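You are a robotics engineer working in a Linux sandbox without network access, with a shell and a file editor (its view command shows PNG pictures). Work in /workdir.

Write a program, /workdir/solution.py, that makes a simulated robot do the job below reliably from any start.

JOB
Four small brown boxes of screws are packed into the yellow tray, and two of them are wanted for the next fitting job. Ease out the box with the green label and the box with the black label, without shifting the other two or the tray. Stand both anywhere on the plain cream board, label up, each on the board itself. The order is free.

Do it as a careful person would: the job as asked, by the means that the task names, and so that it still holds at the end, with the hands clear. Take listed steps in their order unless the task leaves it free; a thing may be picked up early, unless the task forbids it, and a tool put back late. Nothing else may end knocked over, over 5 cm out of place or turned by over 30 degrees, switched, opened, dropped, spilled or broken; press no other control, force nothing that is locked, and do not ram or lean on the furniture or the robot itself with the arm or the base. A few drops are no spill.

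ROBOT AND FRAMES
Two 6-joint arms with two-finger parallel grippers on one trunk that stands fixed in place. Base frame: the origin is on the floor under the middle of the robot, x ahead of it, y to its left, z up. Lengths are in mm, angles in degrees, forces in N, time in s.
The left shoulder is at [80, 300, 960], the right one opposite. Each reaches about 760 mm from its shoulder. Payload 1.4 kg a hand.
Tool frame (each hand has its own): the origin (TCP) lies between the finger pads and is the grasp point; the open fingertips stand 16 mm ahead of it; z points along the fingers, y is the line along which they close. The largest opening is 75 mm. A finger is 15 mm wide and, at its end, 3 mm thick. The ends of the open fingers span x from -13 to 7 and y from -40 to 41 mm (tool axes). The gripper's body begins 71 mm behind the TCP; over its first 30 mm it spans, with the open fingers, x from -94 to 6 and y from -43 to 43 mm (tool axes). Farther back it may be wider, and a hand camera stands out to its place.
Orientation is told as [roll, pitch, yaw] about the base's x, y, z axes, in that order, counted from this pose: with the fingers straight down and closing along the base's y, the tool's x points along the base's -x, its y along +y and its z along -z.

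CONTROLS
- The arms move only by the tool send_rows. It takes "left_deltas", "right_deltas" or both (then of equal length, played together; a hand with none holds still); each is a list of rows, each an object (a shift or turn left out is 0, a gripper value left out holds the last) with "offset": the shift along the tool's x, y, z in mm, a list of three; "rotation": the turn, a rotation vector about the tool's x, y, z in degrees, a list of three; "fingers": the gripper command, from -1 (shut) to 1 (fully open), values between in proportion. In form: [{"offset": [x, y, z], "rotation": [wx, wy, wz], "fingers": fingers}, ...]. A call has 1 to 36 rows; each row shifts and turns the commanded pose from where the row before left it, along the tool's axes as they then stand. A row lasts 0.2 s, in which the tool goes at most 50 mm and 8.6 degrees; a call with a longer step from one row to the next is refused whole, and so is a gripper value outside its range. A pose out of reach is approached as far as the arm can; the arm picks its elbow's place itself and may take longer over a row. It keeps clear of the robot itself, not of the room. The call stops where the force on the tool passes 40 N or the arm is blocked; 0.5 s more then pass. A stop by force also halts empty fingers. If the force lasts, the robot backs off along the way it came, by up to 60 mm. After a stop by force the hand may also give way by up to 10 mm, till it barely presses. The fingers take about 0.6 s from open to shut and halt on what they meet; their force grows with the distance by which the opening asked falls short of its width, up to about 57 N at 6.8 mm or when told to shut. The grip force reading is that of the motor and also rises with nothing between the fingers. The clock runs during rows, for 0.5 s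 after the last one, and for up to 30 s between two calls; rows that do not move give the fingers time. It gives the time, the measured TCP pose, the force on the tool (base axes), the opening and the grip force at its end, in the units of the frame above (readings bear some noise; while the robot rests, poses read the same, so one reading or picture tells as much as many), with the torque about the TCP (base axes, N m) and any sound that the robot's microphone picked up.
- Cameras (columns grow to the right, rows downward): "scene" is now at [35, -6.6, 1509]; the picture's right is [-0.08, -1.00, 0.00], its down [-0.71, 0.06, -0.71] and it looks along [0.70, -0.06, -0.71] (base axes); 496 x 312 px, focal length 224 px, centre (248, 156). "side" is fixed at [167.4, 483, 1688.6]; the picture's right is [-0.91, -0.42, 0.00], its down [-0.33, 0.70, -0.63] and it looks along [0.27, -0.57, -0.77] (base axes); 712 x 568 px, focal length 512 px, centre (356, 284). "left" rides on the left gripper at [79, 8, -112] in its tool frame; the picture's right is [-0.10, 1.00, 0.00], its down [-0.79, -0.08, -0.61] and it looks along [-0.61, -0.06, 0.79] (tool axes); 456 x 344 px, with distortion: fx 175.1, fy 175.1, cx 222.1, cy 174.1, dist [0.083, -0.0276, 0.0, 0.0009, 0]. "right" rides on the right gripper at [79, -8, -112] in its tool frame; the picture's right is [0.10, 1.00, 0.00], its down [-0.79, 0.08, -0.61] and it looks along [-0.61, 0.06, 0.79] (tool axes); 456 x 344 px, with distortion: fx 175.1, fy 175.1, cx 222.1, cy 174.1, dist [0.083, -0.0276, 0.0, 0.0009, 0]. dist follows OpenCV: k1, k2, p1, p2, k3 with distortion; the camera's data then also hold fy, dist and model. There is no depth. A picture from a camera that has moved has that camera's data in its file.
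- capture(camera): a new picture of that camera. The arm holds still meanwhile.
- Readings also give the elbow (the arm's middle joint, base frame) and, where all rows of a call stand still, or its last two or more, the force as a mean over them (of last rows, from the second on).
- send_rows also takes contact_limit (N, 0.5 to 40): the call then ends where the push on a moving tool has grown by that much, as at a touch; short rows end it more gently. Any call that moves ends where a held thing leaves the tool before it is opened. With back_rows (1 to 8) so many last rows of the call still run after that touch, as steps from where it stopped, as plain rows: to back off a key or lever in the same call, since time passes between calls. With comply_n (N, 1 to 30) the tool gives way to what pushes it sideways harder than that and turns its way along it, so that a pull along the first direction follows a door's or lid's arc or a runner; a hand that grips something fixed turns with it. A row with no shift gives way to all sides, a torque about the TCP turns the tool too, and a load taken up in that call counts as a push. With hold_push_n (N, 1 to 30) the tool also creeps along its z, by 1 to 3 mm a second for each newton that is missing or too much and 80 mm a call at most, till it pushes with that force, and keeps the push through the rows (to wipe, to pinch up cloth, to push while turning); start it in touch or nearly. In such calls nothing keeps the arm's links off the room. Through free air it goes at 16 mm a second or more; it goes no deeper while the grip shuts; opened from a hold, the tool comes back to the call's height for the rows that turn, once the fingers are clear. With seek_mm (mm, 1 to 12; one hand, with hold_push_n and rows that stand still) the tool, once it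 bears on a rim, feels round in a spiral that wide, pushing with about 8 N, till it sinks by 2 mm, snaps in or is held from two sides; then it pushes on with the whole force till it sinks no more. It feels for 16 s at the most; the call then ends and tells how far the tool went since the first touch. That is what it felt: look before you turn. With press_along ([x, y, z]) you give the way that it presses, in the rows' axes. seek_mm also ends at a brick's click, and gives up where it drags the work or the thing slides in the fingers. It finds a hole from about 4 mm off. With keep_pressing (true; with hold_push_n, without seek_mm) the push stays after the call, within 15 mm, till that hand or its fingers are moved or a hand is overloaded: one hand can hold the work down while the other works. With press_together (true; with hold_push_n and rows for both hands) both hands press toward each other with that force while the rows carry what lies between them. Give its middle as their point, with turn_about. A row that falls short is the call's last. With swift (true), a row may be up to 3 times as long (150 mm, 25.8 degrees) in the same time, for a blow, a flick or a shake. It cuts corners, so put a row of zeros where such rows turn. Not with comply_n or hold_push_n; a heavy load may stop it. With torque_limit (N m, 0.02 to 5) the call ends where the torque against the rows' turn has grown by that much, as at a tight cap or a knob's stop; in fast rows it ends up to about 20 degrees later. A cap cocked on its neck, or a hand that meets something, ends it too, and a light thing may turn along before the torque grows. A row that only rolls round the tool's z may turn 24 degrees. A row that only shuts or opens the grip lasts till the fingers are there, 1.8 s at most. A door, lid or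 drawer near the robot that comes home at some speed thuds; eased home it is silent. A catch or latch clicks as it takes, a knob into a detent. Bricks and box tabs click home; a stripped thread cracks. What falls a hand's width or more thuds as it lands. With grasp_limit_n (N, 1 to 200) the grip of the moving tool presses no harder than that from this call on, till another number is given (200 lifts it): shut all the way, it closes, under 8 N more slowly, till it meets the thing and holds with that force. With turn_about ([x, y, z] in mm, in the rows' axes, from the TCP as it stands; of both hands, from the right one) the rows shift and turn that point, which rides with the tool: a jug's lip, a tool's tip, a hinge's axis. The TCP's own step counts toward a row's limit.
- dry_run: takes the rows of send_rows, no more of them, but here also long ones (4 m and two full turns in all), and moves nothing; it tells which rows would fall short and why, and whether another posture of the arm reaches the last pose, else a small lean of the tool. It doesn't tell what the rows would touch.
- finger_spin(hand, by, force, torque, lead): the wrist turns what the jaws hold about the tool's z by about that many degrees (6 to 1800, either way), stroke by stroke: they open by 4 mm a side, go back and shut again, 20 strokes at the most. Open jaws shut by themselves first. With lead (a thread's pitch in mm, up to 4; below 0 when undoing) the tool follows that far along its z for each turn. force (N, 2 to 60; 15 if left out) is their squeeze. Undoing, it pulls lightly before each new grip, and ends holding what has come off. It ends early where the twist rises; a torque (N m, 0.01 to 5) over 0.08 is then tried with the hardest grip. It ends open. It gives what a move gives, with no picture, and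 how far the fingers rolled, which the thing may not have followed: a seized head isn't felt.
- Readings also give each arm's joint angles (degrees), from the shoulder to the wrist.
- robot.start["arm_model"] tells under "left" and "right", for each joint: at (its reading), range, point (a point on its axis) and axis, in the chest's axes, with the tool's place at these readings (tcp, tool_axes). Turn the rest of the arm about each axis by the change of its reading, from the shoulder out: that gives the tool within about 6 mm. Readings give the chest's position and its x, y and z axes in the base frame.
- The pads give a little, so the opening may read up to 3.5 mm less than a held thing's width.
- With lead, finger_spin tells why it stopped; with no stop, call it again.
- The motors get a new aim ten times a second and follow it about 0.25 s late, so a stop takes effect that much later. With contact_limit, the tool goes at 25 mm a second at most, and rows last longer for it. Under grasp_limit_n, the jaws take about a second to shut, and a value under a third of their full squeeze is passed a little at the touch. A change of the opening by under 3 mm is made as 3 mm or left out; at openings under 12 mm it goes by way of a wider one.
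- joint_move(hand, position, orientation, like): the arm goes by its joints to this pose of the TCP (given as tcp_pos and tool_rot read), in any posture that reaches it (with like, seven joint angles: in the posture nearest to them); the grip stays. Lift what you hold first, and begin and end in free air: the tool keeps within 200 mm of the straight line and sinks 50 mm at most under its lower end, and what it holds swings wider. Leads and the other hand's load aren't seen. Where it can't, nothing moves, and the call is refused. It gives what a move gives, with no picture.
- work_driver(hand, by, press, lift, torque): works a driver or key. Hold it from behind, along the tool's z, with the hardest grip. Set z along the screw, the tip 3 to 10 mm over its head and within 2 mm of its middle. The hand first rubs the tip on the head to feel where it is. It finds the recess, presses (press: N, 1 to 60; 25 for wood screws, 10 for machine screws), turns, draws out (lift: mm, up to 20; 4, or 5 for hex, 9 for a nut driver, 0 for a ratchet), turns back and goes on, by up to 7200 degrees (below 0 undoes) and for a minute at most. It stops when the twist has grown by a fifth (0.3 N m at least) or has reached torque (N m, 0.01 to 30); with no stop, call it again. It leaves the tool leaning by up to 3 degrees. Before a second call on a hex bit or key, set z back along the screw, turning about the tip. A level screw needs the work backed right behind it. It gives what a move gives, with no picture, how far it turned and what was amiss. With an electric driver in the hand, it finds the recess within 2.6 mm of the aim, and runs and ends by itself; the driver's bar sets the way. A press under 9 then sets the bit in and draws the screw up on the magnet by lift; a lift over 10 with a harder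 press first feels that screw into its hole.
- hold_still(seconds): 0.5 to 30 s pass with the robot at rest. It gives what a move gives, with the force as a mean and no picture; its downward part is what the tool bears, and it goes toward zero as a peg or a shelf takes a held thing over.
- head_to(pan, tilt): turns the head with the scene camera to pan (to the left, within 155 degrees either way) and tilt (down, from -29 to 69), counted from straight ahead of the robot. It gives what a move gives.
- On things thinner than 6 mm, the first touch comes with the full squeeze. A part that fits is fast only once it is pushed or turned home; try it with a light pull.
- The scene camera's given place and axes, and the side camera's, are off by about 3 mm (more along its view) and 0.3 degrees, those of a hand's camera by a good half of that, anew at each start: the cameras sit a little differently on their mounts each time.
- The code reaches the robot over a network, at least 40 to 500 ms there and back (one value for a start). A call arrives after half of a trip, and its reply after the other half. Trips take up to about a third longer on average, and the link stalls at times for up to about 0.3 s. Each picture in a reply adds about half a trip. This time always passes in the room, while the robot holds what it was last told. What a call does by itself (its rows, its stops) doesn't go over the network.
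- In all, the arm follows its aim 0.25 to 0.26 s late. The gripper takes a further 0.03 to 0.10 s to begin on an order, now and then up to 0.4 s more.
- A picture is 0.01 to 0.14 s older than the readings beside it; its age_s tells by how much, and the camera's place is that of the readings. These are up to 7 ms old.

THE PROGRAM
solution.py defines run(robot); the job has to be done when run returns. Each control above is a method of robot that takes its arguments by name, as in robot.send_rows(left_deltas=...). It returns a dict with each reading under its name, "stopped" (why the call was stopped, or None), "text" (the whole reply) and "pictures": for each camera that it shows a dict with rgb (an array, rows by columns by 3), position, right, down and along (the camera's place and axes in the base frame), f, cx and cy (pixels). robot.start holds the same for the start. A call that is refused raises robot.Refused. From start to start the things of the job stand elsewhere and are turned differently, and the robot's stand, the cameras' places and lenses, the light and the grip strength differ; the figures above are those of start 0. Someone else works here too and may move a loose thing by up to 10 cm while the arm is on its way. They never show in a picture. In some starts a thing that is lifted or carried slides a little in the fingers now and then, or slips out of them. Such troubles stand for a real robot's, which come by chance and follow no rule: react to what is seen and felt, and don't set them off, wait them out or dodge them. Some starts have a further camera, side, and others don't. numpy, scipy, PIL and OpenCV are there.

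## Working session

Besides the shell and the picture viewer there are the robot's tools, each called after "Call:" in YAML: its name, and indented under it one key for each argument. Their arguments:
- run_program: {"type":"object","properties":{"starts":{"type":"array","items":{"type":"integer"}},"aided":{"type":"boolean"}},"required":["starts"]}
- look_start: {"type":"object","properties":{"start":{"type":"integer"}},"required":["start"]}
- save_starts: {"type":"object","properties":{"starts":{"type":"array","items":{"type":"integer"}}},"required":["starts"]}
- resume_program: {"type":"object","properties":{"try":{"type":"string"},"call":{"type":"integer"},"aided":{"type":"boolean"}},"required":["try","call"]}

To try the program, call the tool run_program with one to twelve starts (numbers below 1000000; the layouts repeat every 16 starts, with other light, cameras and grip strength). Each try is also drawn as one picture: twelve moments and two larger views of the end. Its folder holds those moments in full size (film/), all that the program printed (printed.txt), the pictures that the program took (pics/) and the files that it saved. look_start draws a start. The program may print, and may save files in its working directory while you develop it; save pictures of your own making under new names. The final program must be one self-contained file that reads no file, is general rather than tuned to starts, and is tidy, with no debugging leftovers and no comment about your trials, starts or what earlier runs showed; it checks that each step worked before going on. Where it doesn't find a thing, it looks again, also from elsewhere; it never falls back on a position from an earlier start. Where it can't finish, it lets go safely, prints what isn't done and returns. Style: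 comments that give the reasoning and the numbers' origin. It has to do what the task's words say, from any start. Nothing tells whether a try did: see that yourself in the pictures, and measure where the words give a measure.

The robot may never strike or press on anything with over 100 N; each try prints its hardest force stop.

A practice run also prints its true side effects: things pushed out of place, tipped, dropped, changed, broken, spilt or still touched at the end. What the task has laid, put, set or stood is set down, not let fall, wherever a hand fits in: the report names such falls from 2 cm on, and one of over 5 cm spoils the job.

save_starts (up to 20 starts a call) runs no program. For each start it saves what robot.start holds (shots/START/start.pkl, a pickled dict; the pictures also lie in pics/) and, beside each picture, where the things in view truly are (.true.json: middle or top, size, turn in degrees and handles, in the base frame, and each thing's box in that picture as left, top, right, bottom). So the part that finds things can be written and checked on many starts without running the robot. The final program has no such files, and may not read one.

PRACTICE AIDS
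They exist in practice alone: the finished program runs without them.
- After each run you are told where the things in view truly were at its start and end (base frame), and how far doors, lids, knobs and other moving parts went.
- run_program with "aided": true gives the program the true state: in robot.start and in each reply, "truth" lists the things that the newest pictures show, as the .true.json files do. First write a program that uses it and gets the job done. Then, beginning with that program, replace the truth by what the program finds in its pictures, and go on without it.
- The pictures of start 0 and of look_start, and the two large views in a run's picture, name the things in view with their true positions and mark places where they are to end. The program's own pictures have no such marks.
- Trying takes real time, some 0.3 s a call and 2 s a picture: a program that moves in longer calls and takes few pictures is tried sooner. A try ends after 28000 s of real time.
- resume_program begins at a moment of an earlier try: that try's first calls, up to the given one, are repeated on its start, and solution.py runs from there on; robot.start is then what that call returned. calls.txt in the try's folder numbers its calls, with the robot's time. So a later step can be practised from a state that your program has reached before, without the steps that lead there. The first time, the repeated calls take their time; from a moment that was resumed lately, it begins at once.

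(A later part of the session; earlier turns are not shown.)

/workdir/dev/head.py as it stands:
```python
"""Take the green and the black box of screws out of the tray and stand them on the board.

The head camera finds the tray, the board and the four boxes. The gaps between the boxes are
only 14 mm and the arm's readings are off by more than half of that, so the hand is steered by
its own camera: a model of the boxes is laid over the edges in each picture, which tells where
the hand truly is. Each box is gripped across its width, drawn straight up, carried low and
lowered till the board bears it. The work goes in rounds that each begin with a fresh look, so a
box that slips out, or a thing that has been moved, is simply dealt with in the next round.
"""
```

Call:
run_program:
  starts: [22,23,24,25,26,27,28,29,30,31,32,33]

```text
start 22: the program ran to its end; ended at 98 s after 64 calls; force stops 0; side effects: none; picture: runs/016_start22/film.png
truly, at the start (base frame, mm): box of three and a half by sixteen screws middle [480.0, -173.0, 930.0], turned 180.0 degrees; cream panel offcut middle [451.0, 157.0, 909.0], turned -180.0 degrees; box of five by seventy screws middle [480.0, -247.0, 930.0], turned 180.0 degrees; box of four by thirty screws middle [480.0, -321.0, 930.0], turned 180.0 degrees; dowelled frame middle [420.0, -671.0, 915.0], turned -90.0 degrees; open-ended spanner middle [535.0, -621.0, 902.0], turned -86.0 degrees; parts tray middle [480.0, -210.0, 917.0], turned 90.0 degrees; abrasives drawer middle [539.0, 436.0, 782.0], slid to 0.0 (shut 0.0, open 336.0); frame stile middle [420.0, -784.0, 915.0], slid to 0.0 (shut 0.0, open 12.0); hinge borer switch middle [697.0, 405.0, 968.0], turned to -8.0 degrees (shut -8.0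, open 8.0); hinge borer middle [610.0, 550.0, 1089.0], turned -90.0 degrees; hinge borer bit middle [648.0, 550.0, 1015.0], turned to 0.0 degrees (shut 0.0, open 360.0); disc sander switch middle [607.0, 20.0, 917.0], turned to -8.0 degrees (shut -8.0, open 8.0); box of four by forty screws middle [480.0, -99.0, 930.0], turned -180.0 degrees; worktop joint middle [660.0, -577.0, 919.0], turned -90.0 degrees
truly, at the end (base frame, mm): box of three and a half by sixteen screws middle [439.0, 164.0, 945.0], turned -130.0 degrees; cream panel offcut middle [451.0, 157.0, 909.0], turned -180.0 degrees; box of five by seventy screws middle [452.0, 52.0, 945.0], turned -154.0 degrees; box of four by thirty screws middle [480.0, -321.0, 930.0], turned 180.0 degrees; dowelled frame middle [420.0, -671.0, 915.0], turned -90.0 degrees; open-ended spanner middle [535.0, -621.0, 902.0], turned -86.0 degrees; parts tray middle [480.0, -210.0, 917.0], turned 90.0 degrees; frame stile middle [420.0, -784.0, 915.0], slid to 0.0 (shut 0.0, open 12.0); abrasives drawer middle [539.0, 436.0, 782.0], slid to 0.0 (shut 0.0, open 336.0); hinge borer middle [610.0, 550.0, 1089.0], turned -90.0 degrees; hinge borer bit middle [648.0, 550.0, 1015.0], turned to 0.0 degrees (shut 0.0, open 360.0); worktop joint middle [660.0, -577.0, 919.0], turned -90.0 degrees; box of four by forty screws middle [480.0, -99.0, 930.0], turned 180.0 degrees; hinge borer head middle [675.0, 550.0, 1117.0], slid to -0.0 (shut 0.0, open 69.0)
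truly, parts that move: abrasives drawer slides from 0 (shut) to 336 (open) mm: 0 at the start, 0 to 0 on the way, 0 at the end; frame stile slides from 0 (shut) to 12 (open) mm: 0 at the start, 0 to 0 on the way, 0 at the end; hinge borer switch turns from -8 (shut) to 8 (open) degrees: -8 at the start, -8 to -8 on the way, -8 at the end; hinge borer bit turns from 0 (shut) to 360 (open) degrees: 0 at the start, 0 to 0 on the way, 0 at the end; disc sander switch turns from -8 (shut) to 8 (open) degrees: -8 at the start, -8 to -8 on the way, -8 at the end; hinge borer head slides from 0 (shut) to 69 (open) mm: -0 at the start, -0 to -0 on the way, -0 at the end; edging drawer slides from 0 (shut) to 336 (open) mm: 0 at the start, 0 to 0 on the way, 0 at the end; edging iron dial turns from 0 (shut) to 120 (open) degrees: 0 at the start, 0 to 0 on the way, 0 at the end
Done: both boxes stand on the board.

start 23: the program ran to its end; ended at 223 s after 113 calls; force stops 0; side effects: none; picture: runs/016_start23/film.png
truly, at the start (base frame, mm): box of three and a half by sixteen screws middle [530.0, -173.0, 930.0], turned 180.0 degrees; cream panel offcut middle [530.0, 158.0, 909.0], turned -175.0 degrees; box of five by seventy screws middle [530.0, -247.0, 930.0], turned 180.0 degrees; box of four by thirty screws middle [530.0, -321.0, 930.0], turned 180.0 degrees; parts tray middle [530.0, -210.0, 917.0], turned 90.0 degrees; box of four by forty screws middle [530.0, -99.0, 930.0], turned -180.0 degrees; abrasives drawer middle [589.0, 436.0, 782.0], slid to 0.0 (shut 0.0, open 336.0); edging drawer middle [589.0, -97.0, 782.0], slid to 0.0 (shut 0.0, open 336.0); dowelled frame middle [470.0, -671.0, 915.0], turned -90.0 degrees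; open-ended spanner middle [585.0, -621.0, 902.0], turned -86.0 degrees; hinge borer middle [660.0, 550.0, 1089.0], turned -90.0 degrees
truly, at the end (base frame, mm): box of three and a half by sixteen screws middle [514.0, 127.0, 945.0], turned -152.0 degrees; cream panel offcut middle [530.0, 158.0, 909.0], turned -175.0 degrees; box of five by seventy screws middle [554.0, 48.0, 945.0], turned -160.0 degrees; dowelled frame middle [470.0, -671.0, 915.0], turned -90.0 degrees; box of four by thirty screws middle [530.0, -321.0, 930.0], turned 180.0 degrees; open-ended spanner middle [585.0, -621.0, 902.0], turned -86.0 degrees; parts tray middle [530.0, -210.0, 917.0], turned 90.0 degrees; frame stile middle [470.0, -784.0, 915.0], slid to 0.0 (shut 0.0, open 12.0); abrasives drawer middle [589.0, 436.0, 782.0], slid to 0.0 (shut 0.0, open 336.0)
truly, parts that move: abrasives drawer slides from 0 (shut) to 336 (open) mm: 0 at the start, 0 to 0 on the way, 0 at the end; edging drawer slides from 0 (shut) to 336 (open) mm: 0 at the start, 0 to 0 on the way, 0 at the end; frame stile slides from 0 (shut) to 12 (open) mm: 0 at the start, 0 to 0 on the way, 0 at the end; disc sander switch turns from -8 (shut) to 8 (open) degrees: -8 at the start, -8 to -8 on the way, -8 at the end; edging iron dial turns from 0 (shut) to 120 (open) degrees: 0 at the start, 0 to 0 on the way, 0 at the end; disc sander disc turns from 0 (shut) to 360 (open) degrees: -0 at the start, -0 to -0 on the way, -0 at the end; worktop bolt nut turns from 0 (shut) to 1080 (open) degrees: -0 at the start, -0 to -0 on the way, -0 at the end; hinge borer switch turns from -8 (shut) to 8 (open) degrees: -8 at the start, -8 to -8 on the way, -8 at the end
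Setback: stopped in row 4 (right hand): the held thing left the tool; the commanded pose is now the measured one
Setback: stopped in row 9 (right hand): the held thing left the tool; the commanded pose is now the measured one
Done: both boxes stand on the board.

start 24: the program ran to its end; ended at 148 s after 77 calls; force stops 0; side effects: none; picture: runs/016_start24/film.png
truly, at the start (base frame, mm): box of three and a half by sixteen screws middle [530.0, -223.0, 930.0], turned 180.0 degrees; cream panel offcut middle [512.0, 106.0, 909.0], turned -174.0 degrees; box of five by seventy screws middle [530.0, -297.0, 930.0], turned 180.0 degrees; parts tray middle [530.0, -260.0, 917.0], turned 90.0 degrees; box of four by thirty screws middle [530.0, -371.0, 930.0], turned 180.0 degrees; box of four by forty screws middle [530.0, -149.0, 930.0], turned -180.0 degrees; abrasives drawer middle [589.0, 386.0, 782.0], slid to 0.0 (shut 0.0, open 336.0); edging drawer middle [589.0, -147.0, 782.0], slid to 0.0 (shut 0.0, open 336.0); hinge borer middle [660.0, 500.0, 1089.0], turned -90.0 degrees; disc sander switch middle [657.0, -30.0, 917.0], turned to -8.0 degrees (shut -8.0, open 8.0); dowelled frame middle [470.0, -721.0, 915.0], turned -90.0 degrees
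truly, at the end (base frame, mm): box of three and a half by sixteen screws middle [502.0, 108.0, 945.0], turned -137.0 degrees; cream panel offcut middle [512.0, 106.0, 909.0], turned -174.0 degrees; box of five by seventy screws middle [509.0, -5.0, 945.0], turned -161.0 degrees; box of four by thirty screws middle [530.0, -371.0, 930.0], turned -180.0 degrees; dowelled frame middle [470.0, -721.0, 915.0], turned -90.0 degrees; parts tray middle [530.0, -260.0, 917.0], turned 90.0 degrees; open-ended spanner middle [585.0, -671.0, 902.0], turned -86.0 degrees; borer clamp arm middle [630.0, 677.0, 1014.0], turned to 84.4 degrees (shut -2.0, open 87.0); abrasives drawer middle [589.0, 386.0, 782.0], slid to 0.0 (shut 0.0, open 336.0); hinge borer middle [660.0, 500.0, 1089.0], turned -90.0 degrees; box of four by forty screws middle [530.0, -149.0, 930.0], turned -180.0 degrees; hinge borer bit middle [698.0, 500.0, 1015.0], turned to 0.0 degrees (shut 0.0, open 360.0); borer toggle clamp middle [630.0, 716.0, 1008.0], turned to 85.0 degrees (shut 0.0, open 85.0); frame stile middle [470.0, -834.0, 915.0], slid to 0.0 (shut 0.0, open 12.0)
truly, parts that move: abrasives drawer slides from 0 (shut) to 336 (open) mm: 0 at the start, 0 to 0 on the way, 0 at the end; edging drawer slides from 0 (shut) to 336 (open) mm: 0 at the start, 0 to 0 on the way, 0 at the end; disc sander switch turns from -8 (shut) to 8 (open) degrees: -8 at the start, -8 to -8 on the way, -8 at the end; borer clamp arm turns from -2 (shut) to 87 (open) degrees: 84.4 at the start, 84.4 to 84.4 on the way, 84.4 at the end; hinge borer bit turns from 0 (shut) to 360 (open) degrees: 0 at the start, 0 to 0 on the way, 0 at the end; frame stile slides from 0 (shut) to 12 (open) mm: 0 at the start, 0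 to 0 on the way, 0 at the end; disc sander disc turns from 0 (shut) to 360 (open) degrees: -0 at the start, -0 to -0 on the way, -0 at the end; hinge borer switch turns from -8 (shut) to 8 (open) degrees: -8 at the start, -8 to -8 on the way, -8 at the end
Setback: not found: green, tray
Done: both boxes stand on the board.

start 25: the program ran to its end; ended at 655 s after 210 calls; force stops 0; side effects: box of x screws tipped; box of x screws was dropped, not set down; box of three and a half by sixteen screws was let fall 6 cm into its place; picture: runs/016_start25/film.png
truly, at the start (base frame, mm): box of three and a half by sixteen screws middle [480.0, -223.0, 930.0], turned 180.0 degrees; cream panel offcut middle [410.0, 104.0, 909.0], turned -173.0 degrees; box of five by seventy screws middle [480.0, -297.0, 930.0], turned 180.0 degrees; box of four by thirty screws middle [480.0, -371.0, 930.0], turned 180.0 degrees; dowelled frame middle [420.0, -721.0, 915.0], turned -90.0 degrees; parts tray middle [480.0, -260.0, 917.0], turned 90.0 degrees; abrasives drawer middle [539.0, 386.0, 782.0], slid to 0.0 (shut 0.0, open 336.0); open-ended spanner middle [535.0, -671.0, 902.0], turned -86.0 degrees; hinge borer middle [610.0, 500.0, 1089.0], turned -90.0 degrees; hinge borer bit middle [648.0, 500.0, 1015.0], turned to 0.0 degrees (shut 0.0, open 360.0); hinge borer switch middle [697.0, 355.0, 968.0], turned to -8.0 degrees (shut -8.0, open 8.0); box of four by forty screws middle [480.0, -149.0, 930.0], turned -180.0 degrees; hinge borer head middle [675.0, 500.0, 1117.0], slid to -0.0 (shut 0.0, open 69.0); frame stile middle [420.0, -834.0, 915.0], slid to 0.0 (shut 0.0, open 12.0)
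truly, at the end (base frame, mm): box of three and a half by sixteen screws middle [444.0, -50.0, 948.0], turned -176.0 degrees; cream panel offcut middle [410.0, 104.0, 909.0], turned -173.0 degrees; box of five by seventy screws middle [480.0, -297.0, 930.0], turned -180.0 degrees; box of four by thirty screws middle [480.0, -371.0, 930.0], turned -180.0 degrees; dowelled frame middle [420.0, -721.0, 915.0], turned -90.0 degrees; parts tray middle [480.0, -260.0, 917.0], turned 90.0 degrees; open-ended spanner middle [535.0, -671.0, 902.0], turned -86.0 degrees; borer clamp arm middle [580.0, 677.0, 1014.0], turned to 84.4 degrees (shut -2.0, open 87.0); hinge borer middle [610.0, 500.0, 1089.0], turned -90.0 degrees; hinge borer bit middle [648.0, 500.0, 1015.0], turned to 0.0 degrees (shut 0.0, open 360.0); box of four by forty screws middle [480.0, -149.0, 930.0], turned -180.0 degrees; borer toggle clamp middle [580.0, 716.0, 1008.0], turned to 85.0 degrees (shut 0.0, open 85.0); abrasives drawer middle [539.0, 386.0, 782.0], slid to 0.0 (shut 0.0, open 336.0); frame stile middle [420.0, -834.0, 915.0], slid to 0.0 (shut 0.0, open 12.0); hinge borer head middle [675.0, 500.0, 1117.0], slid to -0.0 (shut 0.0, open 69.0); worktop joint middle [660.0, -627.0, 919.0], turned -90.0 degrees
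truly, parts that move: abrasives drawer slides from 0 (shut) to 336 (open) mm: 0 at the start, 0 to 0 on the way, 0 at the end; hinge borer bit turns from 0 (shut) to 360 (open) degrees: 0 at the start, 0 to 0 on the way, 0 at the end; hinge borer switch turns from -8 (shut) to 8 (open) degrees: -8 at the start, -8 to -8 on the way, -8 at the end; hinge borer head slides from 0 (shut) to 69 (open) mm: -0 at the start, -0 to -0 on the way, -0 at the end; frame stile slides from 0 (shut) to 12 (open) mm: 0 at the start, 0 to 0 on the way, 0 at the end; borer clamp arm turns from -2 (shut) to 87 (open) degrees: 84.4 at the start, 84.4 to 84.4 on the way, 84.4 at the end; borer toggle clamp turns from 0 (shut) to 85 (open) degrees: 85 at the start, 85 to 85 on the way, 85 at the end; edging drawer slides from 0 (shut) to 336 (open) mm: 0 at the start, 0 to 0 on the way, 0 at the end
Setback: stopped in row 5 (right hand): the held thing left the tool; the commanded pose is now the measured one
Setback: stopped in row 9 (right hand): the held thing left the tool; the commanded pose is now the measured one
Setback: not found: green
Setback: not found: green
Setback: not found: green
Setback: not found: green
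Setback: not found: green
Setback: not found: green
Setback: not found: green
Setback: not found: green
Setback: not found: green
Setback: not found: green
Setback: not found: green
Setback: not found: green
Not done: the box with the green label was not seen standing on the board.
Not done: the box with the black label was not seen standing on the board.

start 26: the program ran to its end; ended at 102 s after 60 calls; force stops 0; side effects: none; picture: runs/016_start26/film.png
truly, at the start (base frame, mm): box of three and a half by sixteen screws middle [530.0, -123.0, 930.0], turned 180.0 degrees; cream panel offcut middle [489.0, 197.0, 909.0], turned 0.0 degrees; box of five by seventy screws middle [530.0, -197.0, 930.0], turned 180.0 degrees; box of four by thirty screws middle [530.0, -271.0, 930.0], turned 180.0 degrees; parts tray middle [530.0, -160.0, 917.0], turned 90.0 degrees; box of four by forty screws middle [530.0, -49.0, 930.0], turned -180.0 degrees; dowelled frame middle [470.0, -621.0, 915.0], turned -90.0 degrees; abrasives drawer middle [589.0, 486.0, 782.0], slid to 0.0 (shut 0.0, open 336.0); open-ended spanner middle [585.0, -571.0, 902.0], turned -86.0 degrees; edging drawer middle [589.0, -47.0, 782.0], slid to 0.0 (shut 0.0, open 336.0); disc sander switch middle [657.0, 70.0, 917.0], turned to -8.0 degrees (shut -8.0, open 8.0); worktop joint middle [710.0, -527.0, 919.0], turned -90.0 degrees
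truly, at the end (base frame, mm): box of three and a half by sixteen screws middle [471.0, 191.0, 945.0], turned -130.0 degrees; cream panel offcut middle [489.0, 197.0, 909.0], turned 0.0 degrees; box of five by seventy screws middle [503.0, 93.0, 945.0], turned -153.0 degrees; dowelled frame middle [470.0, -621.0, 915.0], turned -90.0 degrees; box of four by thirty screws middle [530.0, -271.0, 930.0], turned -180.0 degrees; frame stile middle [470.0, -734.0, 915.0], slid to 0.0 (shut 0.0, open 12.0); open-ended spanner middle [585.0, -571.0, 902.0], turned -86.0 degrees; abrasives drawer middle [589.0, 486.0, 782.0], slid to 0.0 (shut 0.0, open 336.0); parts tray middle [530.0, -160.0, 917.0], turned 90.0 degrees
truly, parts that move: abrasives drawer slides from 0 (shut) to 336 (open) mm: 0 at the start, 0 to 0 on the way, 0 at the end; edging drawer slides from 0 (shut) to 336 (open) mm: 0 at the start, 0 to 0 on the way, 0 at the end; disc sander switch turns from -8 (shut) to 8 (open) degrees: -8 at the start, -8 to -8 on the way, -8 at the end; frame stile slides from 0 (shut) to 12 (open) mm: 0 at the start, 0 to 0 on the way, 0 at the end; edging iron dial turns from 0 (shut) to 120 (open) degrees: 0 at the start, 0 to 0 on the way, 0 at the end; disc sander disc turns from 0 (shut) to 360 (open) degrees: -0 at the start, -0 to -0 on the way, -0 at the end; worktop bolt nut turns from 0 (shut) to 1080 (open) degrees: -0 at the start, -0 to -0 on the way, -0 at the end; hinge borer switch turns from -8 (shut) to 8 (open) degrees: -8 at the start, -8 to -8 on the way, -8 at the end
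Done: both boxes stand on the board.

start 27: the program ran to its end; ended at 123 s after 66 calls; force stops 0; side effects: none; picture: runs/016_start27/film.png
truly, at the start (base frame, mm): box of three and a half by sixteen screws middle [530.0, -223.0, 930.0], turned 180.0 degrees; cream panel offcut middle [541.0, 100.0, 909.0], turned -179.0 degrees; box of five by seventy screws middle [530.0, -297.0, 930.0], turned 180.0 degrees; parts tray middle [530.0, -260.0, 917.0], turned 90.0 degrees; box of four by thirty screws middle [530.0, -371.0, 930.0], turned 180.0 degrees; box of four by forty screws middle [530.0, -149.0, 930.0], turned -180.0 degrees; abrasives drawer middle [589.0, 386.0, 782.0], slid to 0.0 (shut 0.0, open 336.0); edging drawer middle [589.0, -147.0, 782.0], slid to 0.0 (shut 0.0, open 336.0); hinge borer middle [660.0, 500.0, 1089.0], turned -90.0 degrees; disc sander switch middle [657.0, -30.0, 917.0], turned to -8.0 degrees (shut -8.0, open 8.0); dowelled frame middle [470.0, -721.0, 915.0], turned -90.0 degrees
truly, at the end (base frame, mm): box of three and a half by sixteen screws middle [527.0, 95.0, 945.0], turned -140.0 degrees; cream panel offcut middle [541.0, 100.0, 909.0], turned -179.0 degrees; box of five by seventy screws middle [553.0, -9.0, 945.0], turned -164.0 degrees; box of four by thirty screws middle [530.0, -371.0, 930.0], turned 180.0 degrees; dowelled frame middle [470.0, -721.0, 915.0], turned -90.0 degrees; parts tray middle [530.0, -260.0, 917.0], turned 90.0 degrees; open-ended spanner middle [585.0, -671.0, 902.0], turned -86.0 degrees; abrasives drawer middle [589.0, 386.0, 782.0], slid to 0.0 (shut 0.0, open 336.0); box of four by forty screws middle [530.0, -149.0, 930.0], turned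 180.0 degrees; hinge borer middle [660.0, 500.0, 1089.0], turned -90.0 degrees; frame stile middle [470.0, -834.0, 915.0], slid to 0.0 (shut 0.0, open 12.0); hinge borer bit middle [698.0, 500.0, 1015.0], turned to 0.0 degrees (shut 0.0, open 360.0)
truly, parts that move: abrasives drawer slides from 0 (shut) to 336 (open) mm: 0 at the start, 0 to 0 on the way, 0 at the end; edging drawer slides from 0 (shut) to 336 (open) mm: 0 at the start, 0 to 0 on the way, 0 at the end; disc sander switch turns from -8 (shut) to 8 (open) degrees: -8 at the start, -8 to -8 on the way, -8 at the end; hinge borer bit turns from 0 (shut) to 360 (open) degrees: 0 at the start, 0 to 0 on the way, 0 at the end; frame stile slides from 0 (shut) to 12 (open) mm: 0 at the start, 0 to 0 on the way, 0 at the end; borer clamp arm turns from -2 (shut) to 87 (open) degrees: 84.4 at the start, 84.4 to 84.4 on the way, 84.4 at the end; edging iron dial turns from 0 (shut) to 120 (open) degrees: 0 at the start, 0 to 0 on the way, 0 at the end; disc sander disc turns from 0 (shut) to 360 (open) degrees: -0 at the start, -0 to -0 on the way, -0 at the end
Done: both boxes stand on the board.

start 28: the program ran to its end; ended at 148 s after 86 calls; force stops 0; side effects: none; picture: runs/016_start28/film.png
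truly, at the start (base frame, mm): box of three and a half by sixteen screws middle [530.0, -223.0, 930.0], turned 180.0 degrees; cream panel offcut middle [444.0, 107.0, 909.0], turned -4.0 degrees; box of five by seventy screws middle [530.0, -297.0, 930.0], turned 180.0 degrees; parts tray middle [530.0, -260.0, 917.0], turned 90.0 degrees; box of four by thirty screws middle [530.0, -371.0, 930.0], turned 180.0 degrees; box of four by forty screws middle [530.0, -149.0, 930.0], turned -180.0 degrees; abrasives drawer middle [589.0, 386.0, 782.0], slid to 0.0 (shut 0.0, open 336.0); edging drawer middle [589.0, -147.0, 782.0], slid to 0.0 (shut 0.0, open 336.0); hinge borer middle [660.0, 500.0, 1089.0], turned -90.0 degrees; dowelled frame middle [470.0, -721.0, 915.0], turned -90.0 degrees; disc sander switch middle [657.0, -30.0, 917.0], turned to -8.0 degrees (shut -8.0, open 8.0)
truly, at the end (base frame, mm): box of three and a half by sixteen screws middle [435.0, 142.0, 945.0], turned -132.0 degrees; cream panel offcut middle [444.0, 107.0, 909.0], turned -4.0 degrees; box of five by seventy screws middle [424.0, 15.0, 945.0], turned -140.0 degrees; box of four by thirty screws middle [530.0, -371.0, 930.0], turned 180.0 degrees; dowelled frame middle [470.0, -721.0, 915.0], turned -90.0 degrees; parts tray middle [530.0, -260.0, 917.0], turned 90.0 degrees; open-ended spanner middle [585.0, -671.0, 902.0], turned -86.0 degrees; abrasives drawer middle [589.0, 386.0, 782.0], slid to 0.0 (shut 0.0, open 336.0); borer clamp arm middle [630.0, 677.0, 1014.0], turned to 84.4 degrees (shut -2.0, open 87.0); frame stile middle [470.0, -834.0, 915.0], slid to 0.0 (shut 0.0, open 12.0); hinge borer middle [660.0, 500.0, 1089.0], turned -90.0 degrees; hinge borer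 bit middle [698.0, 500.0, 1015.0], turned to 0.0 degrees (shut 0.0, open 360.0)
truly, parts that move: abrasives drawer slides from 0 (shut) to 336 (open) mm: 0 at the start, 0 to 0 on the way, 0 at the end; edging drawer slides from 0 (shut) to 336 (open) mm: 0 at the start, 0 to 0 on the way, 0 at the end; disc sander switch turns from -8 (shut) to 8 (open) degrees: -8 at the start, -8 to -8 on the way, -8 at the end; borer clamp arm turns from -2 (shut) to 87 (open) degrees: 84.4 at the start, 84.4 to 84.4 on the way, 84.4 at the end; frame stile slides from 0 (shut) to 12 (open) mm: 0 at the start, 0 to 0 on the way, 0 at the end; disc sander disc turns from 0 (shut) to 360 (open) degrees: -0 at the start, -0 to -0 on the way, -0 at the end; edging iron dial turns from 0 (shut) to 120 (open) degrees: 0 at the start, 0 to 0 on the way, 0 at the end; worktop bolt nut turns from 0 (shut) to 1080 (open) degrees: -0 at the start, -0 to -0 on the way, -0 at the end
Setback: stopped in row 8 (right hand): the held thing left the tool; the commanded pose is now the measured one
Done: both boxes stand on the board.

start 29: the program ran to its end; ended at 101 s after 59 calls; force stops 0; side effects: none; picture: runs/016_start29/film.png
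truly, at the start (base frame, mm): box of three and a half by sixteen screws middle [530.0, -223.0, 930.0], turned 180.0 degrees; cream panel offcut middle [507.0, 117.0, 909.0], turned -1.0 degrees; box of five by seventy screws middle [530.0, -297.0, 930.0], turned 180.0 degrees; parts tray middle [530.0, -260.0, 917.0], turned 90.0 degrees; box of four by thirty screws middle [530.0, -371.0, 930.0], turned 180.0 degrees; box of four by forty screws middle [530.0, -149.0, 930.0], turned -180.0 degrees; abrasives drawer middle [589.0, 386.0, 782.0], slid to 0.0 (shut 0.0, open 336.0); edging drawer middle [589.0, -147.0, 782.0], slid to 0.0 (shut 0.0, open 336.0); hinge borer middle [660.0, 500.0, 1089.0], turned -90.0 degrees; dowelled frame middle [470.0, -721.0, 915.0], turned -90.0 degrees; disc sander switch middle [657.0, -30.0, 917.0], turned to -8.0 degrees (shut -8.0, open 8.0)
truly, at the end (base frame, mm): box of three and a half by sixteen screws middle [492.0, 103.0, 945.0], turned -137.0 degrees; cream panel offcut middle [507.0, 117.0, 909.0], turned -1.0 degrees; box of five by seventy screws middle [515.0, 3.0, 945.0], turned -163.0 degrees; box of four by thirty screws middle [530.0, -371.0, 930.0], turned 180.0 degrees; dowelled frame middle [470.0, -721.0, 915.0], turned -90.0 degrees; parts tray middle [530.0, -260.0, 917.0], turned 90.0 degrees; open-ended spanner middle [585.0, -671.0, 902.0], turned -86.0 degrees; abrasives drawer middle [589.0, 386.0, 782.0], slid to 0.0 (shut 0.0, open 336.0); box of four by forty screws middle [530.0, -149.0, 930.0], turned 180.0 degrees; borer clamp arm middle [630.0, 677.0, 1014.0], turned to 84.4 degrees (shut -2.0, open 87.0); hinge borer middle [660.0, 500.0, 1089.0], turned -90.0 degrees; frame stile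 middle [470.0, -834.0, 915.0], slid to 0.0 (shut 0.0, open 12.0); hinge borer bit middle [698.0, 500.0, 1015.0], turned to 0.0 degrees (shut 0.0, open 360.0)
truly, parts that move: abrasives drawer slides from 0 (shut) to 336 (open) mm: 0 at the start, 0 to 0 on the way, 0 at the end; edging drawer slides from 0 (shut) to 336 (open) mm: 0 at the start, 0 to 0 on the way, 0 at the end; disc sander switch turns from -8 (shut) to 8 (open) degrees: -8 at the start, -8 to -8 on the way, -8 at the end; borer clamp arm turns from -2 (shut) to 87 (open) degrees: 84.4 at the start, 84.4 to 84.4 on the way, 84.4 at the end; hinge borer bit turns from 0 (shut) to 360 (open) degrees: 0 at the start, 0 to 0 on the way, 0 at the end; frame stile slides from 0 (shut) to 12 (open) mm: 0 at the start, 0 to 0 on the way, 0 at the end; edging iron dial turns from 0 (shut) to 120 (open) degrees: 0 at the start, 0 to 0 on the way, 0 at the end; disc sander disc turns from 0 (shut) to 360 (open) degrees: -0 at the start, -0 to -0 on the way, -0 at the end
Done: both boxes stand on the board.

start 30: the program ran to its end; ended at 121 s after 65 calls; force stops 0; side effects: none; picture: runs/016_start30/film.png
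truly, at the start (base frame, mm): box of three and a half by sixteen screws middle [530.0, -123.0, 930.0], turned 180.0 degrees; cream panel offcut middle [487.0, 209.0, 909.0], turned 178.0 degrees; box of five by seventy screws middle [530.0, -197.0, 930.0], turned 180.0 degrees; box of four by thirty screws middle [530.0, -271.0, 930.0], turned 180.0 degrees; parts tray middle [530.0, -160.0, 917.0], turned 90.0 degrees; box of four by forty screws middle [530.0, -49.0, 930.0], turned -180.0 degrees; dowelled frame middle [470.0, -621.0, 915.0], turned -90.0 degrees; abrasives drawer middle [589.0, 486.0, 782.0], slid to 0.0 (shut 0.0, open 336.0); edging drawer middle [589.0, -47.0, 782.0], slid to 0.0 (shut 0.0, open 336.0); open-ended spanner middle [585.0, -571.0, 902.0], turned -86.0 degrees; disc sander switch middle [657.0, 70.0, 917.0], turned to -8.0 degrees (shut -8.0, open 8.0); worktop joint middle [710.0, -527.0, 919.0], turned -90.0 degrees
truly, at the end (base frame, mm): box of three and a half by sixteen screws middle [468.0, 196.0, 945.0], turned -129.0 degrees; cream panel offcut middle [487.0, 209.0, 909.0], turned 178.0 degrees; box of five by seventy screws middle [501.0, 100.0, 945.0], turned -153.0 degrees; dowelled frame middle [470.0, -621.0, 915.0], turned -90.0 degrees; box of four by thirty screws middle [530.0, -271.0, 930.0], turned 180.0 degrees; frame stile middle [470.0, -734.0, 915.0], slid to 0.0 (shut 0.0, open 12.0); open-ended spanner middle [585.0, -571.0, 902.0], turned -86.0 degrees; abrasives drawer middle [589.0, 486.0, 782.0], slid to 0.0 (shut 0.0, open 336.0); parts tray middle [530.0, -160.0, 917.0], turned 90.0 degrees
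truly, parts that move: abrasives drawer slides from 0 (shut) to 336 (open) mm: 0 at the start, 0 to 0 on the way, 0 at the end; edging drawer slides from 0 (shut) to 336 (open) mm: 0 at the start, 0 to 0 on the way, 0 at the end; disc sander switch turns from -8 (shut) to 8 (open) degrees: -8 at the start, -8 to -8 on the way, -8 at the end; frame stile slides from 0 (shut) to 12 (open) mm: 0 at the start, 0 to 0 on the way, 0 at the end; edging iron dial turns from 0 (shut) to 120 (open) degrees: 0 at the start, 0 to 0 on the way, 0 at the end; disc sander disc turns from 0 (shut) to 360 (open) degrees: -0 at the start, -0 to -0 on the way, -0 at the end; worktop bolt nut turns from 0 (shut) to 1080 (open) degrees: -0 at the start, -0 to -0 on the way, -0 at the end; hinge borer switch turns from -8 (shut) to 8 (open) degrees: -8 at the start, -8 to -8 on the way, -8 at the end
Done: both boxes stand on the board.

start 31: the program ran to its end; ended at 116 s after 74 calls; force stops 0; side effects: none; picture: runs/016_start31/film.png
truly, at the start (base frame, mm): box of three and a half by sixteen screws middle [530.0, -223.0, 930.0], turned 180.0 degrees; cream panel offcut middle [503.0, 99.0, 909.0], turned 0.0 degrees; box of five by seventy screws middle [530.0, -297.0, 930.0], turned 180.0 degrees; parts tray middle [530.0, -260.0, 917.0], turned 90.0 degrees; box of four by thirty screws middle [530.0, -371.0, 930.0], turned 180.0 degrees; box of four by forty screws middle [530.0, -149.0, 930.0], turned -180.0 degrees; abrasives drawer middle [589.0, 386.0, 782.0], slid to 0.0 (shut 0.0, open 336.0); edging drawer middle [589.0, -147.0, 782.0], slid to 0.0 (shut 0.0, open 336.0); hinge borer middle [660.0, 500.0, 1089.0], turned -90.0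 degrees; disc sander switch middle [657.0, -30.0, 917.0], turned to -8.0 degrees (shut -8.0, open 8.0); hinge borer switch middle [747.0, 355.0, 968.0], turned to -8.0 degrees (shut -8.0, open 8.0)
truly, at the end (base frame, mm): box of three and a half by sixteen screws middle [493.0, 93.0, 945.0], turned -153.0 degrees; cream panel offcut middle [503.0, 99.0, 909.0], turned 0.0 degrees; box of five by seventy screws middle [501.0, -10.0, 945.0], turned -162.0 degrees; box of four by thirty screws middle [530.0, -371.0, 930.0], turned 180.0 degrees; dowelled frame middle [470.0, -721.0, 915.0], turned -90.0 degrees; parts tray middle [530.0, -260.0, 917.0], turned 90.0 degrees; open-ended spanner middle [585.0, -671.0, 902.0], turned -86.0 degrees; abrasives drawer middle [589.0, 386.0, 782.0], slid to 0.0 (shut 0.0, open 336.0); borer clamp arm middle [630.0, 677.0, 1014.0], turned to 84.4 degrees (shut -2.0, open 87.0); box of four by forty screws middle [530.0, -149.0, 930.0], turned 180.0 degrees; hinge borer middle [660.0, 500.0, 1089.0], turned -90.0 degrees; hinge borer bit middle [698.0, 500.0, 1015.0], turned to 0.0 degrees (shut 0.0, open 360.0); frame stile middle [470.0, -834.0, 915.0], slid to 0.0 (shut 0.0, open 12.0)
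truly, parts that move: abrasives drawer slides from 0 (shut) to 336 (open) mm: 0 at the start, 0 to 0 on the way, 0 at the end; edging drawer slides from 0 (shut) to 336 (open) mm: 0 at the start, 0 to 0 on the way, 0 at the end; disc sander switch turns from -8 (shut) to 8 (open) degrees: -8 at the start, -8 to -8 on the way, -8 at the end; hinge borer switch turns from -8 (shut) to 8 (open) degrees: -8 at the start, -8 to -8 on the way, -8 at the end; borer clamp arm turns from -2 (shut) to 87 (open) degrees: 84.4 at the start, 84.4 to 84.4 on the way, 84.4 at the end; hinge borer bit turns from 0 (shut) to 360 (open) degrees: 0 at the start, 0 to 0 on the way, 0 at the end; frame stile slides from 0 (shut) to 12 (open) mm: 0 at the start, 0 to 0 on the way, 0 at the end; edging iron dial turns from 0 (shut) to 120 (open) degrees: 0 at the start, 0 to 0 on the way, 0 at the end
Done: both boxes stand on the board.

start 32: the program ran to its end; ended at 98 s after 61 calls; force stops 0; side effects: none; picture: runs/016_start32/film.png
truly, at the start (base frame, mm): box of three and a half by sixteen screws middle [530.0, -223.0, 930.0], turned 180.0 degrees; cream panel offcut middle [519.0, 114.0, 909.0], turned -177.0 degrees; box of five by seventy screws middle [530.0, -297.0, 930.0], turned 180.0 degrees; parts tray middle [530.0, -260.0, 917.0], turned 90.0 degrees; box of four by thirty screws middle [530.0, -371.0, 930.0], turned 180.0 degrees; box of four by forty screws middle [530.0, -149.0, 930.0], turned -180.0 degrees; abrasives drawer middle [589.0, 386.0, 782.0], slid to 0.0 (shut 0.0, open 336.0); edging drawer middle [589.0, -147.0, 782.0], slid to 0.0 (shut 0.0, open 336.0); hinge borer middle [660.0, 500.0, 1089.0], turned -90.0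 degrees; dowelled frame middle [470.0, -721.0, 915.0], turned -90.0 degrees; disc sander switch middle [657.0, -30.0, 917.0], turned to -8.0 degrees (shut -8.0, open 8.0)
truly, at the end (base frame, mm): box of three and a half by sixteen screws middle [504.0, 108.0, 945.0], turned -138.0 degrees; cream panel offcut middle [519.0, 114.0, 909.0], turned -177.0 degrees; box of five by seventy screws middle [533.0, 4.0, 945.0], turned -162.0 degrees; box of four by thirty screws middle [530.0, -371.0, 930.0], turned -180.0 degrees; dowelled frame middle [470.0, -721.0, 915.0], turned -90.0 degrees; parts tray middle [530.0, -260.0, 917.0], turned 90.0 degrees; open-ended spanner middle [585.0, -671.0, 902.0], turned -86.0 degrees; borer clamp arm middle [630.0, 677.0, 1014.0], turned to 84.4 degrees (shut -2.0, open 87.0); box of four by forty screws middle [530.0, -149.0, 930.0], turned -180.0 degrees; abrasives drawer middle [589.0, 386.0, 782.0], slid to 0.0 (shut 0.0, open 336.0); frame stile middle [470.0, -834.0, 915.0], slid to 0.0 (shut 0.0, open 12.0); hinge borer middle [660.0, 500.0, 1089.0], turned -90.0 degrees
truly, parts that move: abrasives drawer slides from 0 (shut) to 336 (open) mm: 0 at the start, 0 to 0 on the way, 0 at the end; edging drawer slides from 0 (shut) to 336 (open) mm: 0 at the start, 0 to 0 on the way, 0 at the end; disc sander switch turns from -8 (shut) to 8 (open) degrees: -8 at the start, -8 to -8 on the way, -8 at the end; borer clamp arm turns from -2 (shut) to 87 (open) degrees: 84.4 at the start, 84.4 to 84.4 on the way, 84.4 at the end; frame stile slides from 0 (shut) to 12 (open) mm: 0 at the start, 0 to 0 on the way, 0 at the end; edging iron dial turns from 0 (shut) to 120 (open) degrees: 0 at the start, 0 to 0 on the way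, 0 at the end; disc sander disc turns from 0 (shut) to 360 (open) degrees: -0 at the start, -0 to -0 on the way, -0 at the end; worktop bolt nut turns from 0 (shut) to 1080 (open) degrees: -0 at the start, -0 to -0 on the way, -0 at the end
Done: both boxes stand on the board.

start 33: the program ran to its end; ended at 93 s after 59 calls; force stops 0; side effects: none; picture: runs/016_start33/film.png
truly, at the start (base frame, mm): box of three and a half by sixteen screws middle [480.0, -223.0, 930.0], turned 180.0 degrees; cream panel offcut middle [425.0, 113.0, 909.0], turned 177.0 degrees; box of five by seventy screws middle [480.0, -297.0, 930.0], turned 180.0 degrees; box of four by thirty screws middle [480.0, -371.0, 930.0], turned 180.0 degrees; dowelled frame middle [420.0, -721.0, 915.0], turned -90.0 degrees; parts tray middle [480.0, -260.0, 917.0], turned 90.0 degrees; abrasives drawer middle [539.0, 386.0, 782.0], slid to 0.0 (shut 0.0, open 336.0); hinge borer middle [610.0, 500.0, 1089.0], turned -90.0 degrees; open-ended spanner middle [535.0, -671.0, 902.0], turned -86.0 degrees; hinge borer bit middle [648.0, 500.0, 1015.0], turned to 0.0 degrees (shut 0.0, open 360.0); hinge borer switch middle [697.0, 355.0, 968.0], turned to -8.0 degrees (shut -8.0, open 8.0); box of four by forty screws middle [480.0, -149.0, 930.0], turned -180.0 degrees; hinge borer head middle [675.0, 500.0, 1117.0], slid to -0.0 (shut 0.0, open 69.0); frame stile middle [420.0, -834.0, 915.0], slid to 0.0 (shut 0.0, open 12.0)
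truly, at the end (base frame, mm): box of three and a half by sixteen screws middle [412.0, 120.0, 945.0], turned -145.0 degrees; cream panel offcut middle [425.0, 113.0, 909.0], turned 177.0 degrees; box of five by seventy screws middle [410.0, 16.0, 945.0], turned -153.0 degrees; box of four by thirty screws middle [480.0, -371.0, 930.0], turned 180.0 degrees; dowelled frame middle [420.0, -721.0, 915.0], turned -90.0 degrees; parts tray middle [480.0, -260.0, 917.0], turned 90.0 degrees; open-ended spanner middle [535.0, -671.0, 902.0], turned -86.0 degrees; borer clamp arm middle [580.0, 677.0, 1014.0], turned to 84.4 degrees (shut -2.0, open 87.0); hinge borer middle [610.0, 500.0, 1089.0], turned -90.0 degrees; abrasives drawer middle [539.0, 386.0, 782.0], slid to 0.0 (shut 0.0, open 336.0); hinge borer bit middle [648.0, 500.0, 1015.0], turned to 0.0 degrees (shut 0.0, open 360.0); box of four by forty screws middle [480.0, -149.0, 930.0], turned 180.0 degrees; borer toggle clamp middle [580.0, 716.0, 1008.0], turned to 85.0 degrees (shut 0.0, open 85.0); frame stile middle [420.0, -834.0, 915.0], slid to 0.0 (shut 0.0, open 12.0); hinge borer head middle [675.0, 500.0, 1117.0], slid to -0.0 (shut 0.0, open 69.0); worktop joint middle [660.0, -627.0, 919.0], turned -90.0 degrees
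truly, parts that move: abrasives drawer slides from 0 (shut) to 336 (open) mm: 0 at the start, 0 to 0 on the way, 0 at the end; hinge borer bit turns from 0 (shut) to 360 (open) degrees: 0 at the start, 0 to 0 on the way, 0 at the end; hinge borer switch turns from -8 (shut) to 8 (open) degrees: -8 at the start, -8 to -8 on the way, -8 at the end; hinge borer head slides from 0 (shut) to 69 (open) mm: -0 at the start, -0 to -0 on the way, -0 at the end; frame stile slides from 0 (shut) to 12 (open) mm: 0 at the start, 0 to 0 on the way, 0 at the end; borer clamp arm turns from -2 (shut) to 87 (open) degrees: 84.4 at the start, 84.4 to 84.4 on the way, 84.4 at the end; borer toggle clamp turns from 0 (shut) to 85 (open) degrees: 85 at the start, 85 to 85 on the way, 85 at the end; edging drawer slides from 0 (shut) to 336 (open) mm: 0 at the start, 0 to 0 on the way, 0 at the end
Done: both boxes stand on the board.
```

```bash
cd /workdir; cp solution.py dev/solution_016.py; ls runs/016_start25/pics | grep png | tr '\n' ' ' | cut -c1-700; echo; ls runs/016_start24/pics | grep png | tr '\n' ' '; echo; sed -n 30,62p runs/016_start25/calls.txt | tr '\n' ';'
```

```text
000_left.png 000_right.png 000_scene.png 000_side.png 003_scene.png 006_right.png 008_right.png 011_right.png 013_right.png 015_right.png 017_right.png 026_scene.png 029_right.png 031_right.png 034_right.png 036_right.png 038_right.png 040_right.png 045_right.png 052_scene.png 055_scene.png 058_scene.png 059_side.png 062_left.png 066_right.png 070_scene.png 073_scene.png 075_scene.png 076_side.png 079_left.png 083_right.png 087_scene.png 089_scene.png 091_scene.png 092_side.png 095_left.png 099_right.png 102_scene.png 104_scene.png 106_scene.png 107_side.png 110_left.png 113_right.png 117_scene.png 119_scene.png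 121_scene.png 122_side.png 124_left.png 128_right.png 132_scene.png 134_scene.pn

000_left.png 000_right.png 000_scene.png 000_side.png 005_scene.png 008_scene.png 011_scene.png 012_side.png 015_left.png 019_right.png 023_scene.png 026_right.png 028_right.png 031_right.png 033_right.png 035_right.png 037_right.png 040_right.png 045_right.png 047_right.png 050_right.png 059_scene.png 062_scene.png 065_right.png 067_right.png 070_right.png 072_right.png 074_right.png 076_right.png 083_right.png 086_right.png 088_right.png 096_scene.png 
30 48.9 s capture;31 50.2 s send_rows;32 50.3 s capture;33 51.6 s send_rows;34 51.6 s capture;35 53.6 s send_rows;36 54.7 s send_rows;37 56.9 s send_rows;38 57.0 s capture;39 61.4 s send_rows;40 63.6 s send_rows;41 67.0 s send_rows;42 68.0 s head_to;43 68.1 s capture;44 75.1 s head_to;45 75.2 s capture;46 81.0 s head_to;47 81.0 s capture;48 85.3 s capture;49 92.6 s send_rows;50 92.7 s capture;51 97.0 s send_rows;52 104.2 s send_rows;53 104.2 s capture;54 108.7 s send_rows;55 114.1 s head_to;56 114.2 s capture;57 120.9 s head_to;58 121.0 s capture;59 126.7 s head_to;60 126.8 s capture;61 131.2 s capture;62 138.5 s send_rows;
```

```bash
cd /workdir; ls; ls dev; wc -l solution.py dev/*.py | tail -50; cat dev/build.sh
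```

```text
__pycache__
dev
pics
runs
shots
solution.py
start0
base0.py
build.sh
col.py
devtail.py
fing.py
fit0.py
fit1.py
hand.py
head.py
job.py
job_v1.py
job_v2.py
job_v3.py
job_v4.py
kin.py
leads.py
mkres.py
mont.py
show.py
solution_016.py
stiff.py
summ.py
t1.py
t10.py
t11.py
t12.py
t13.py
t14.py
t15.py
t16.py
t17.py
t18.py
t19.py
t19b.py
t2.py
t20.py
t21.py
t3.py
t4.py
t5.py
t6.py
t7.py
t8.py
t9.py
vision.py
vision_v1.py
vision_v2.py
vt.py
x_block.py
x_deep.py
x_fault.py
x_res.py
    47 dev/devtail.py
    27 dev/fing.py
    19 dev/fit0.py
    21 dev/fit1.py
   237 dev/hand.py
     9 dev/head.py
   458 dev/job.py
   327 dev/job_v1.py
   219 dev/job_v2.py
   365 dev/job_v3.py
   388 dev/job_v4.py
    34 dev/kin.py
    22 dev/leads.py
    20 dev/mkres.py
    14 dev/mont.py
    20 dev/show.py
  1149 dev/solution_016.py
    17 dev/stiff.py
    21 dev/summ.py
    13 dev/t1.py
    19 dev/t10.py
    16 dev/t11.py
    19 dev/t12.py
    33 dev/t13.py
    12 dev/t14.py
    19 dev/t15.py
    27 dev/t16.py
    19 dev/t17.py
    20 dev/t18.py
    26 dev/t19.py
     6 dev/t19b.py
    10 dev/t2.py
    28 dev/t20.py
     8 dev/t21.py
    24 dev/t3.py
    12 dev/t4.py
    25 dev/t5.py
    21 dev/t6.py
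    24 dev/t7.py
    33 dev/t8.py
    15 dev/t9.py
   462 dev/vision.py
   356 dev/vision_v1.py
   432 dev/vision_v2.py
    28 dev/vt.py
    19 dev/x_block.py
    20 dev/x_deep.py
    30 dev/x_fault.py
    10 dev/x_res.py
  6400 total
#!/bin/bash
cd /workdir/dev
if [ "$1" = final ]; then cat head.py vision.py hand.py job.py | grep -v '# DEV$' > ../solution.py
else cat head.py vision.py hand.py job.py devtail.py $2 > ../solution.py; fi
python3 -m py_compile ../solution.py
```

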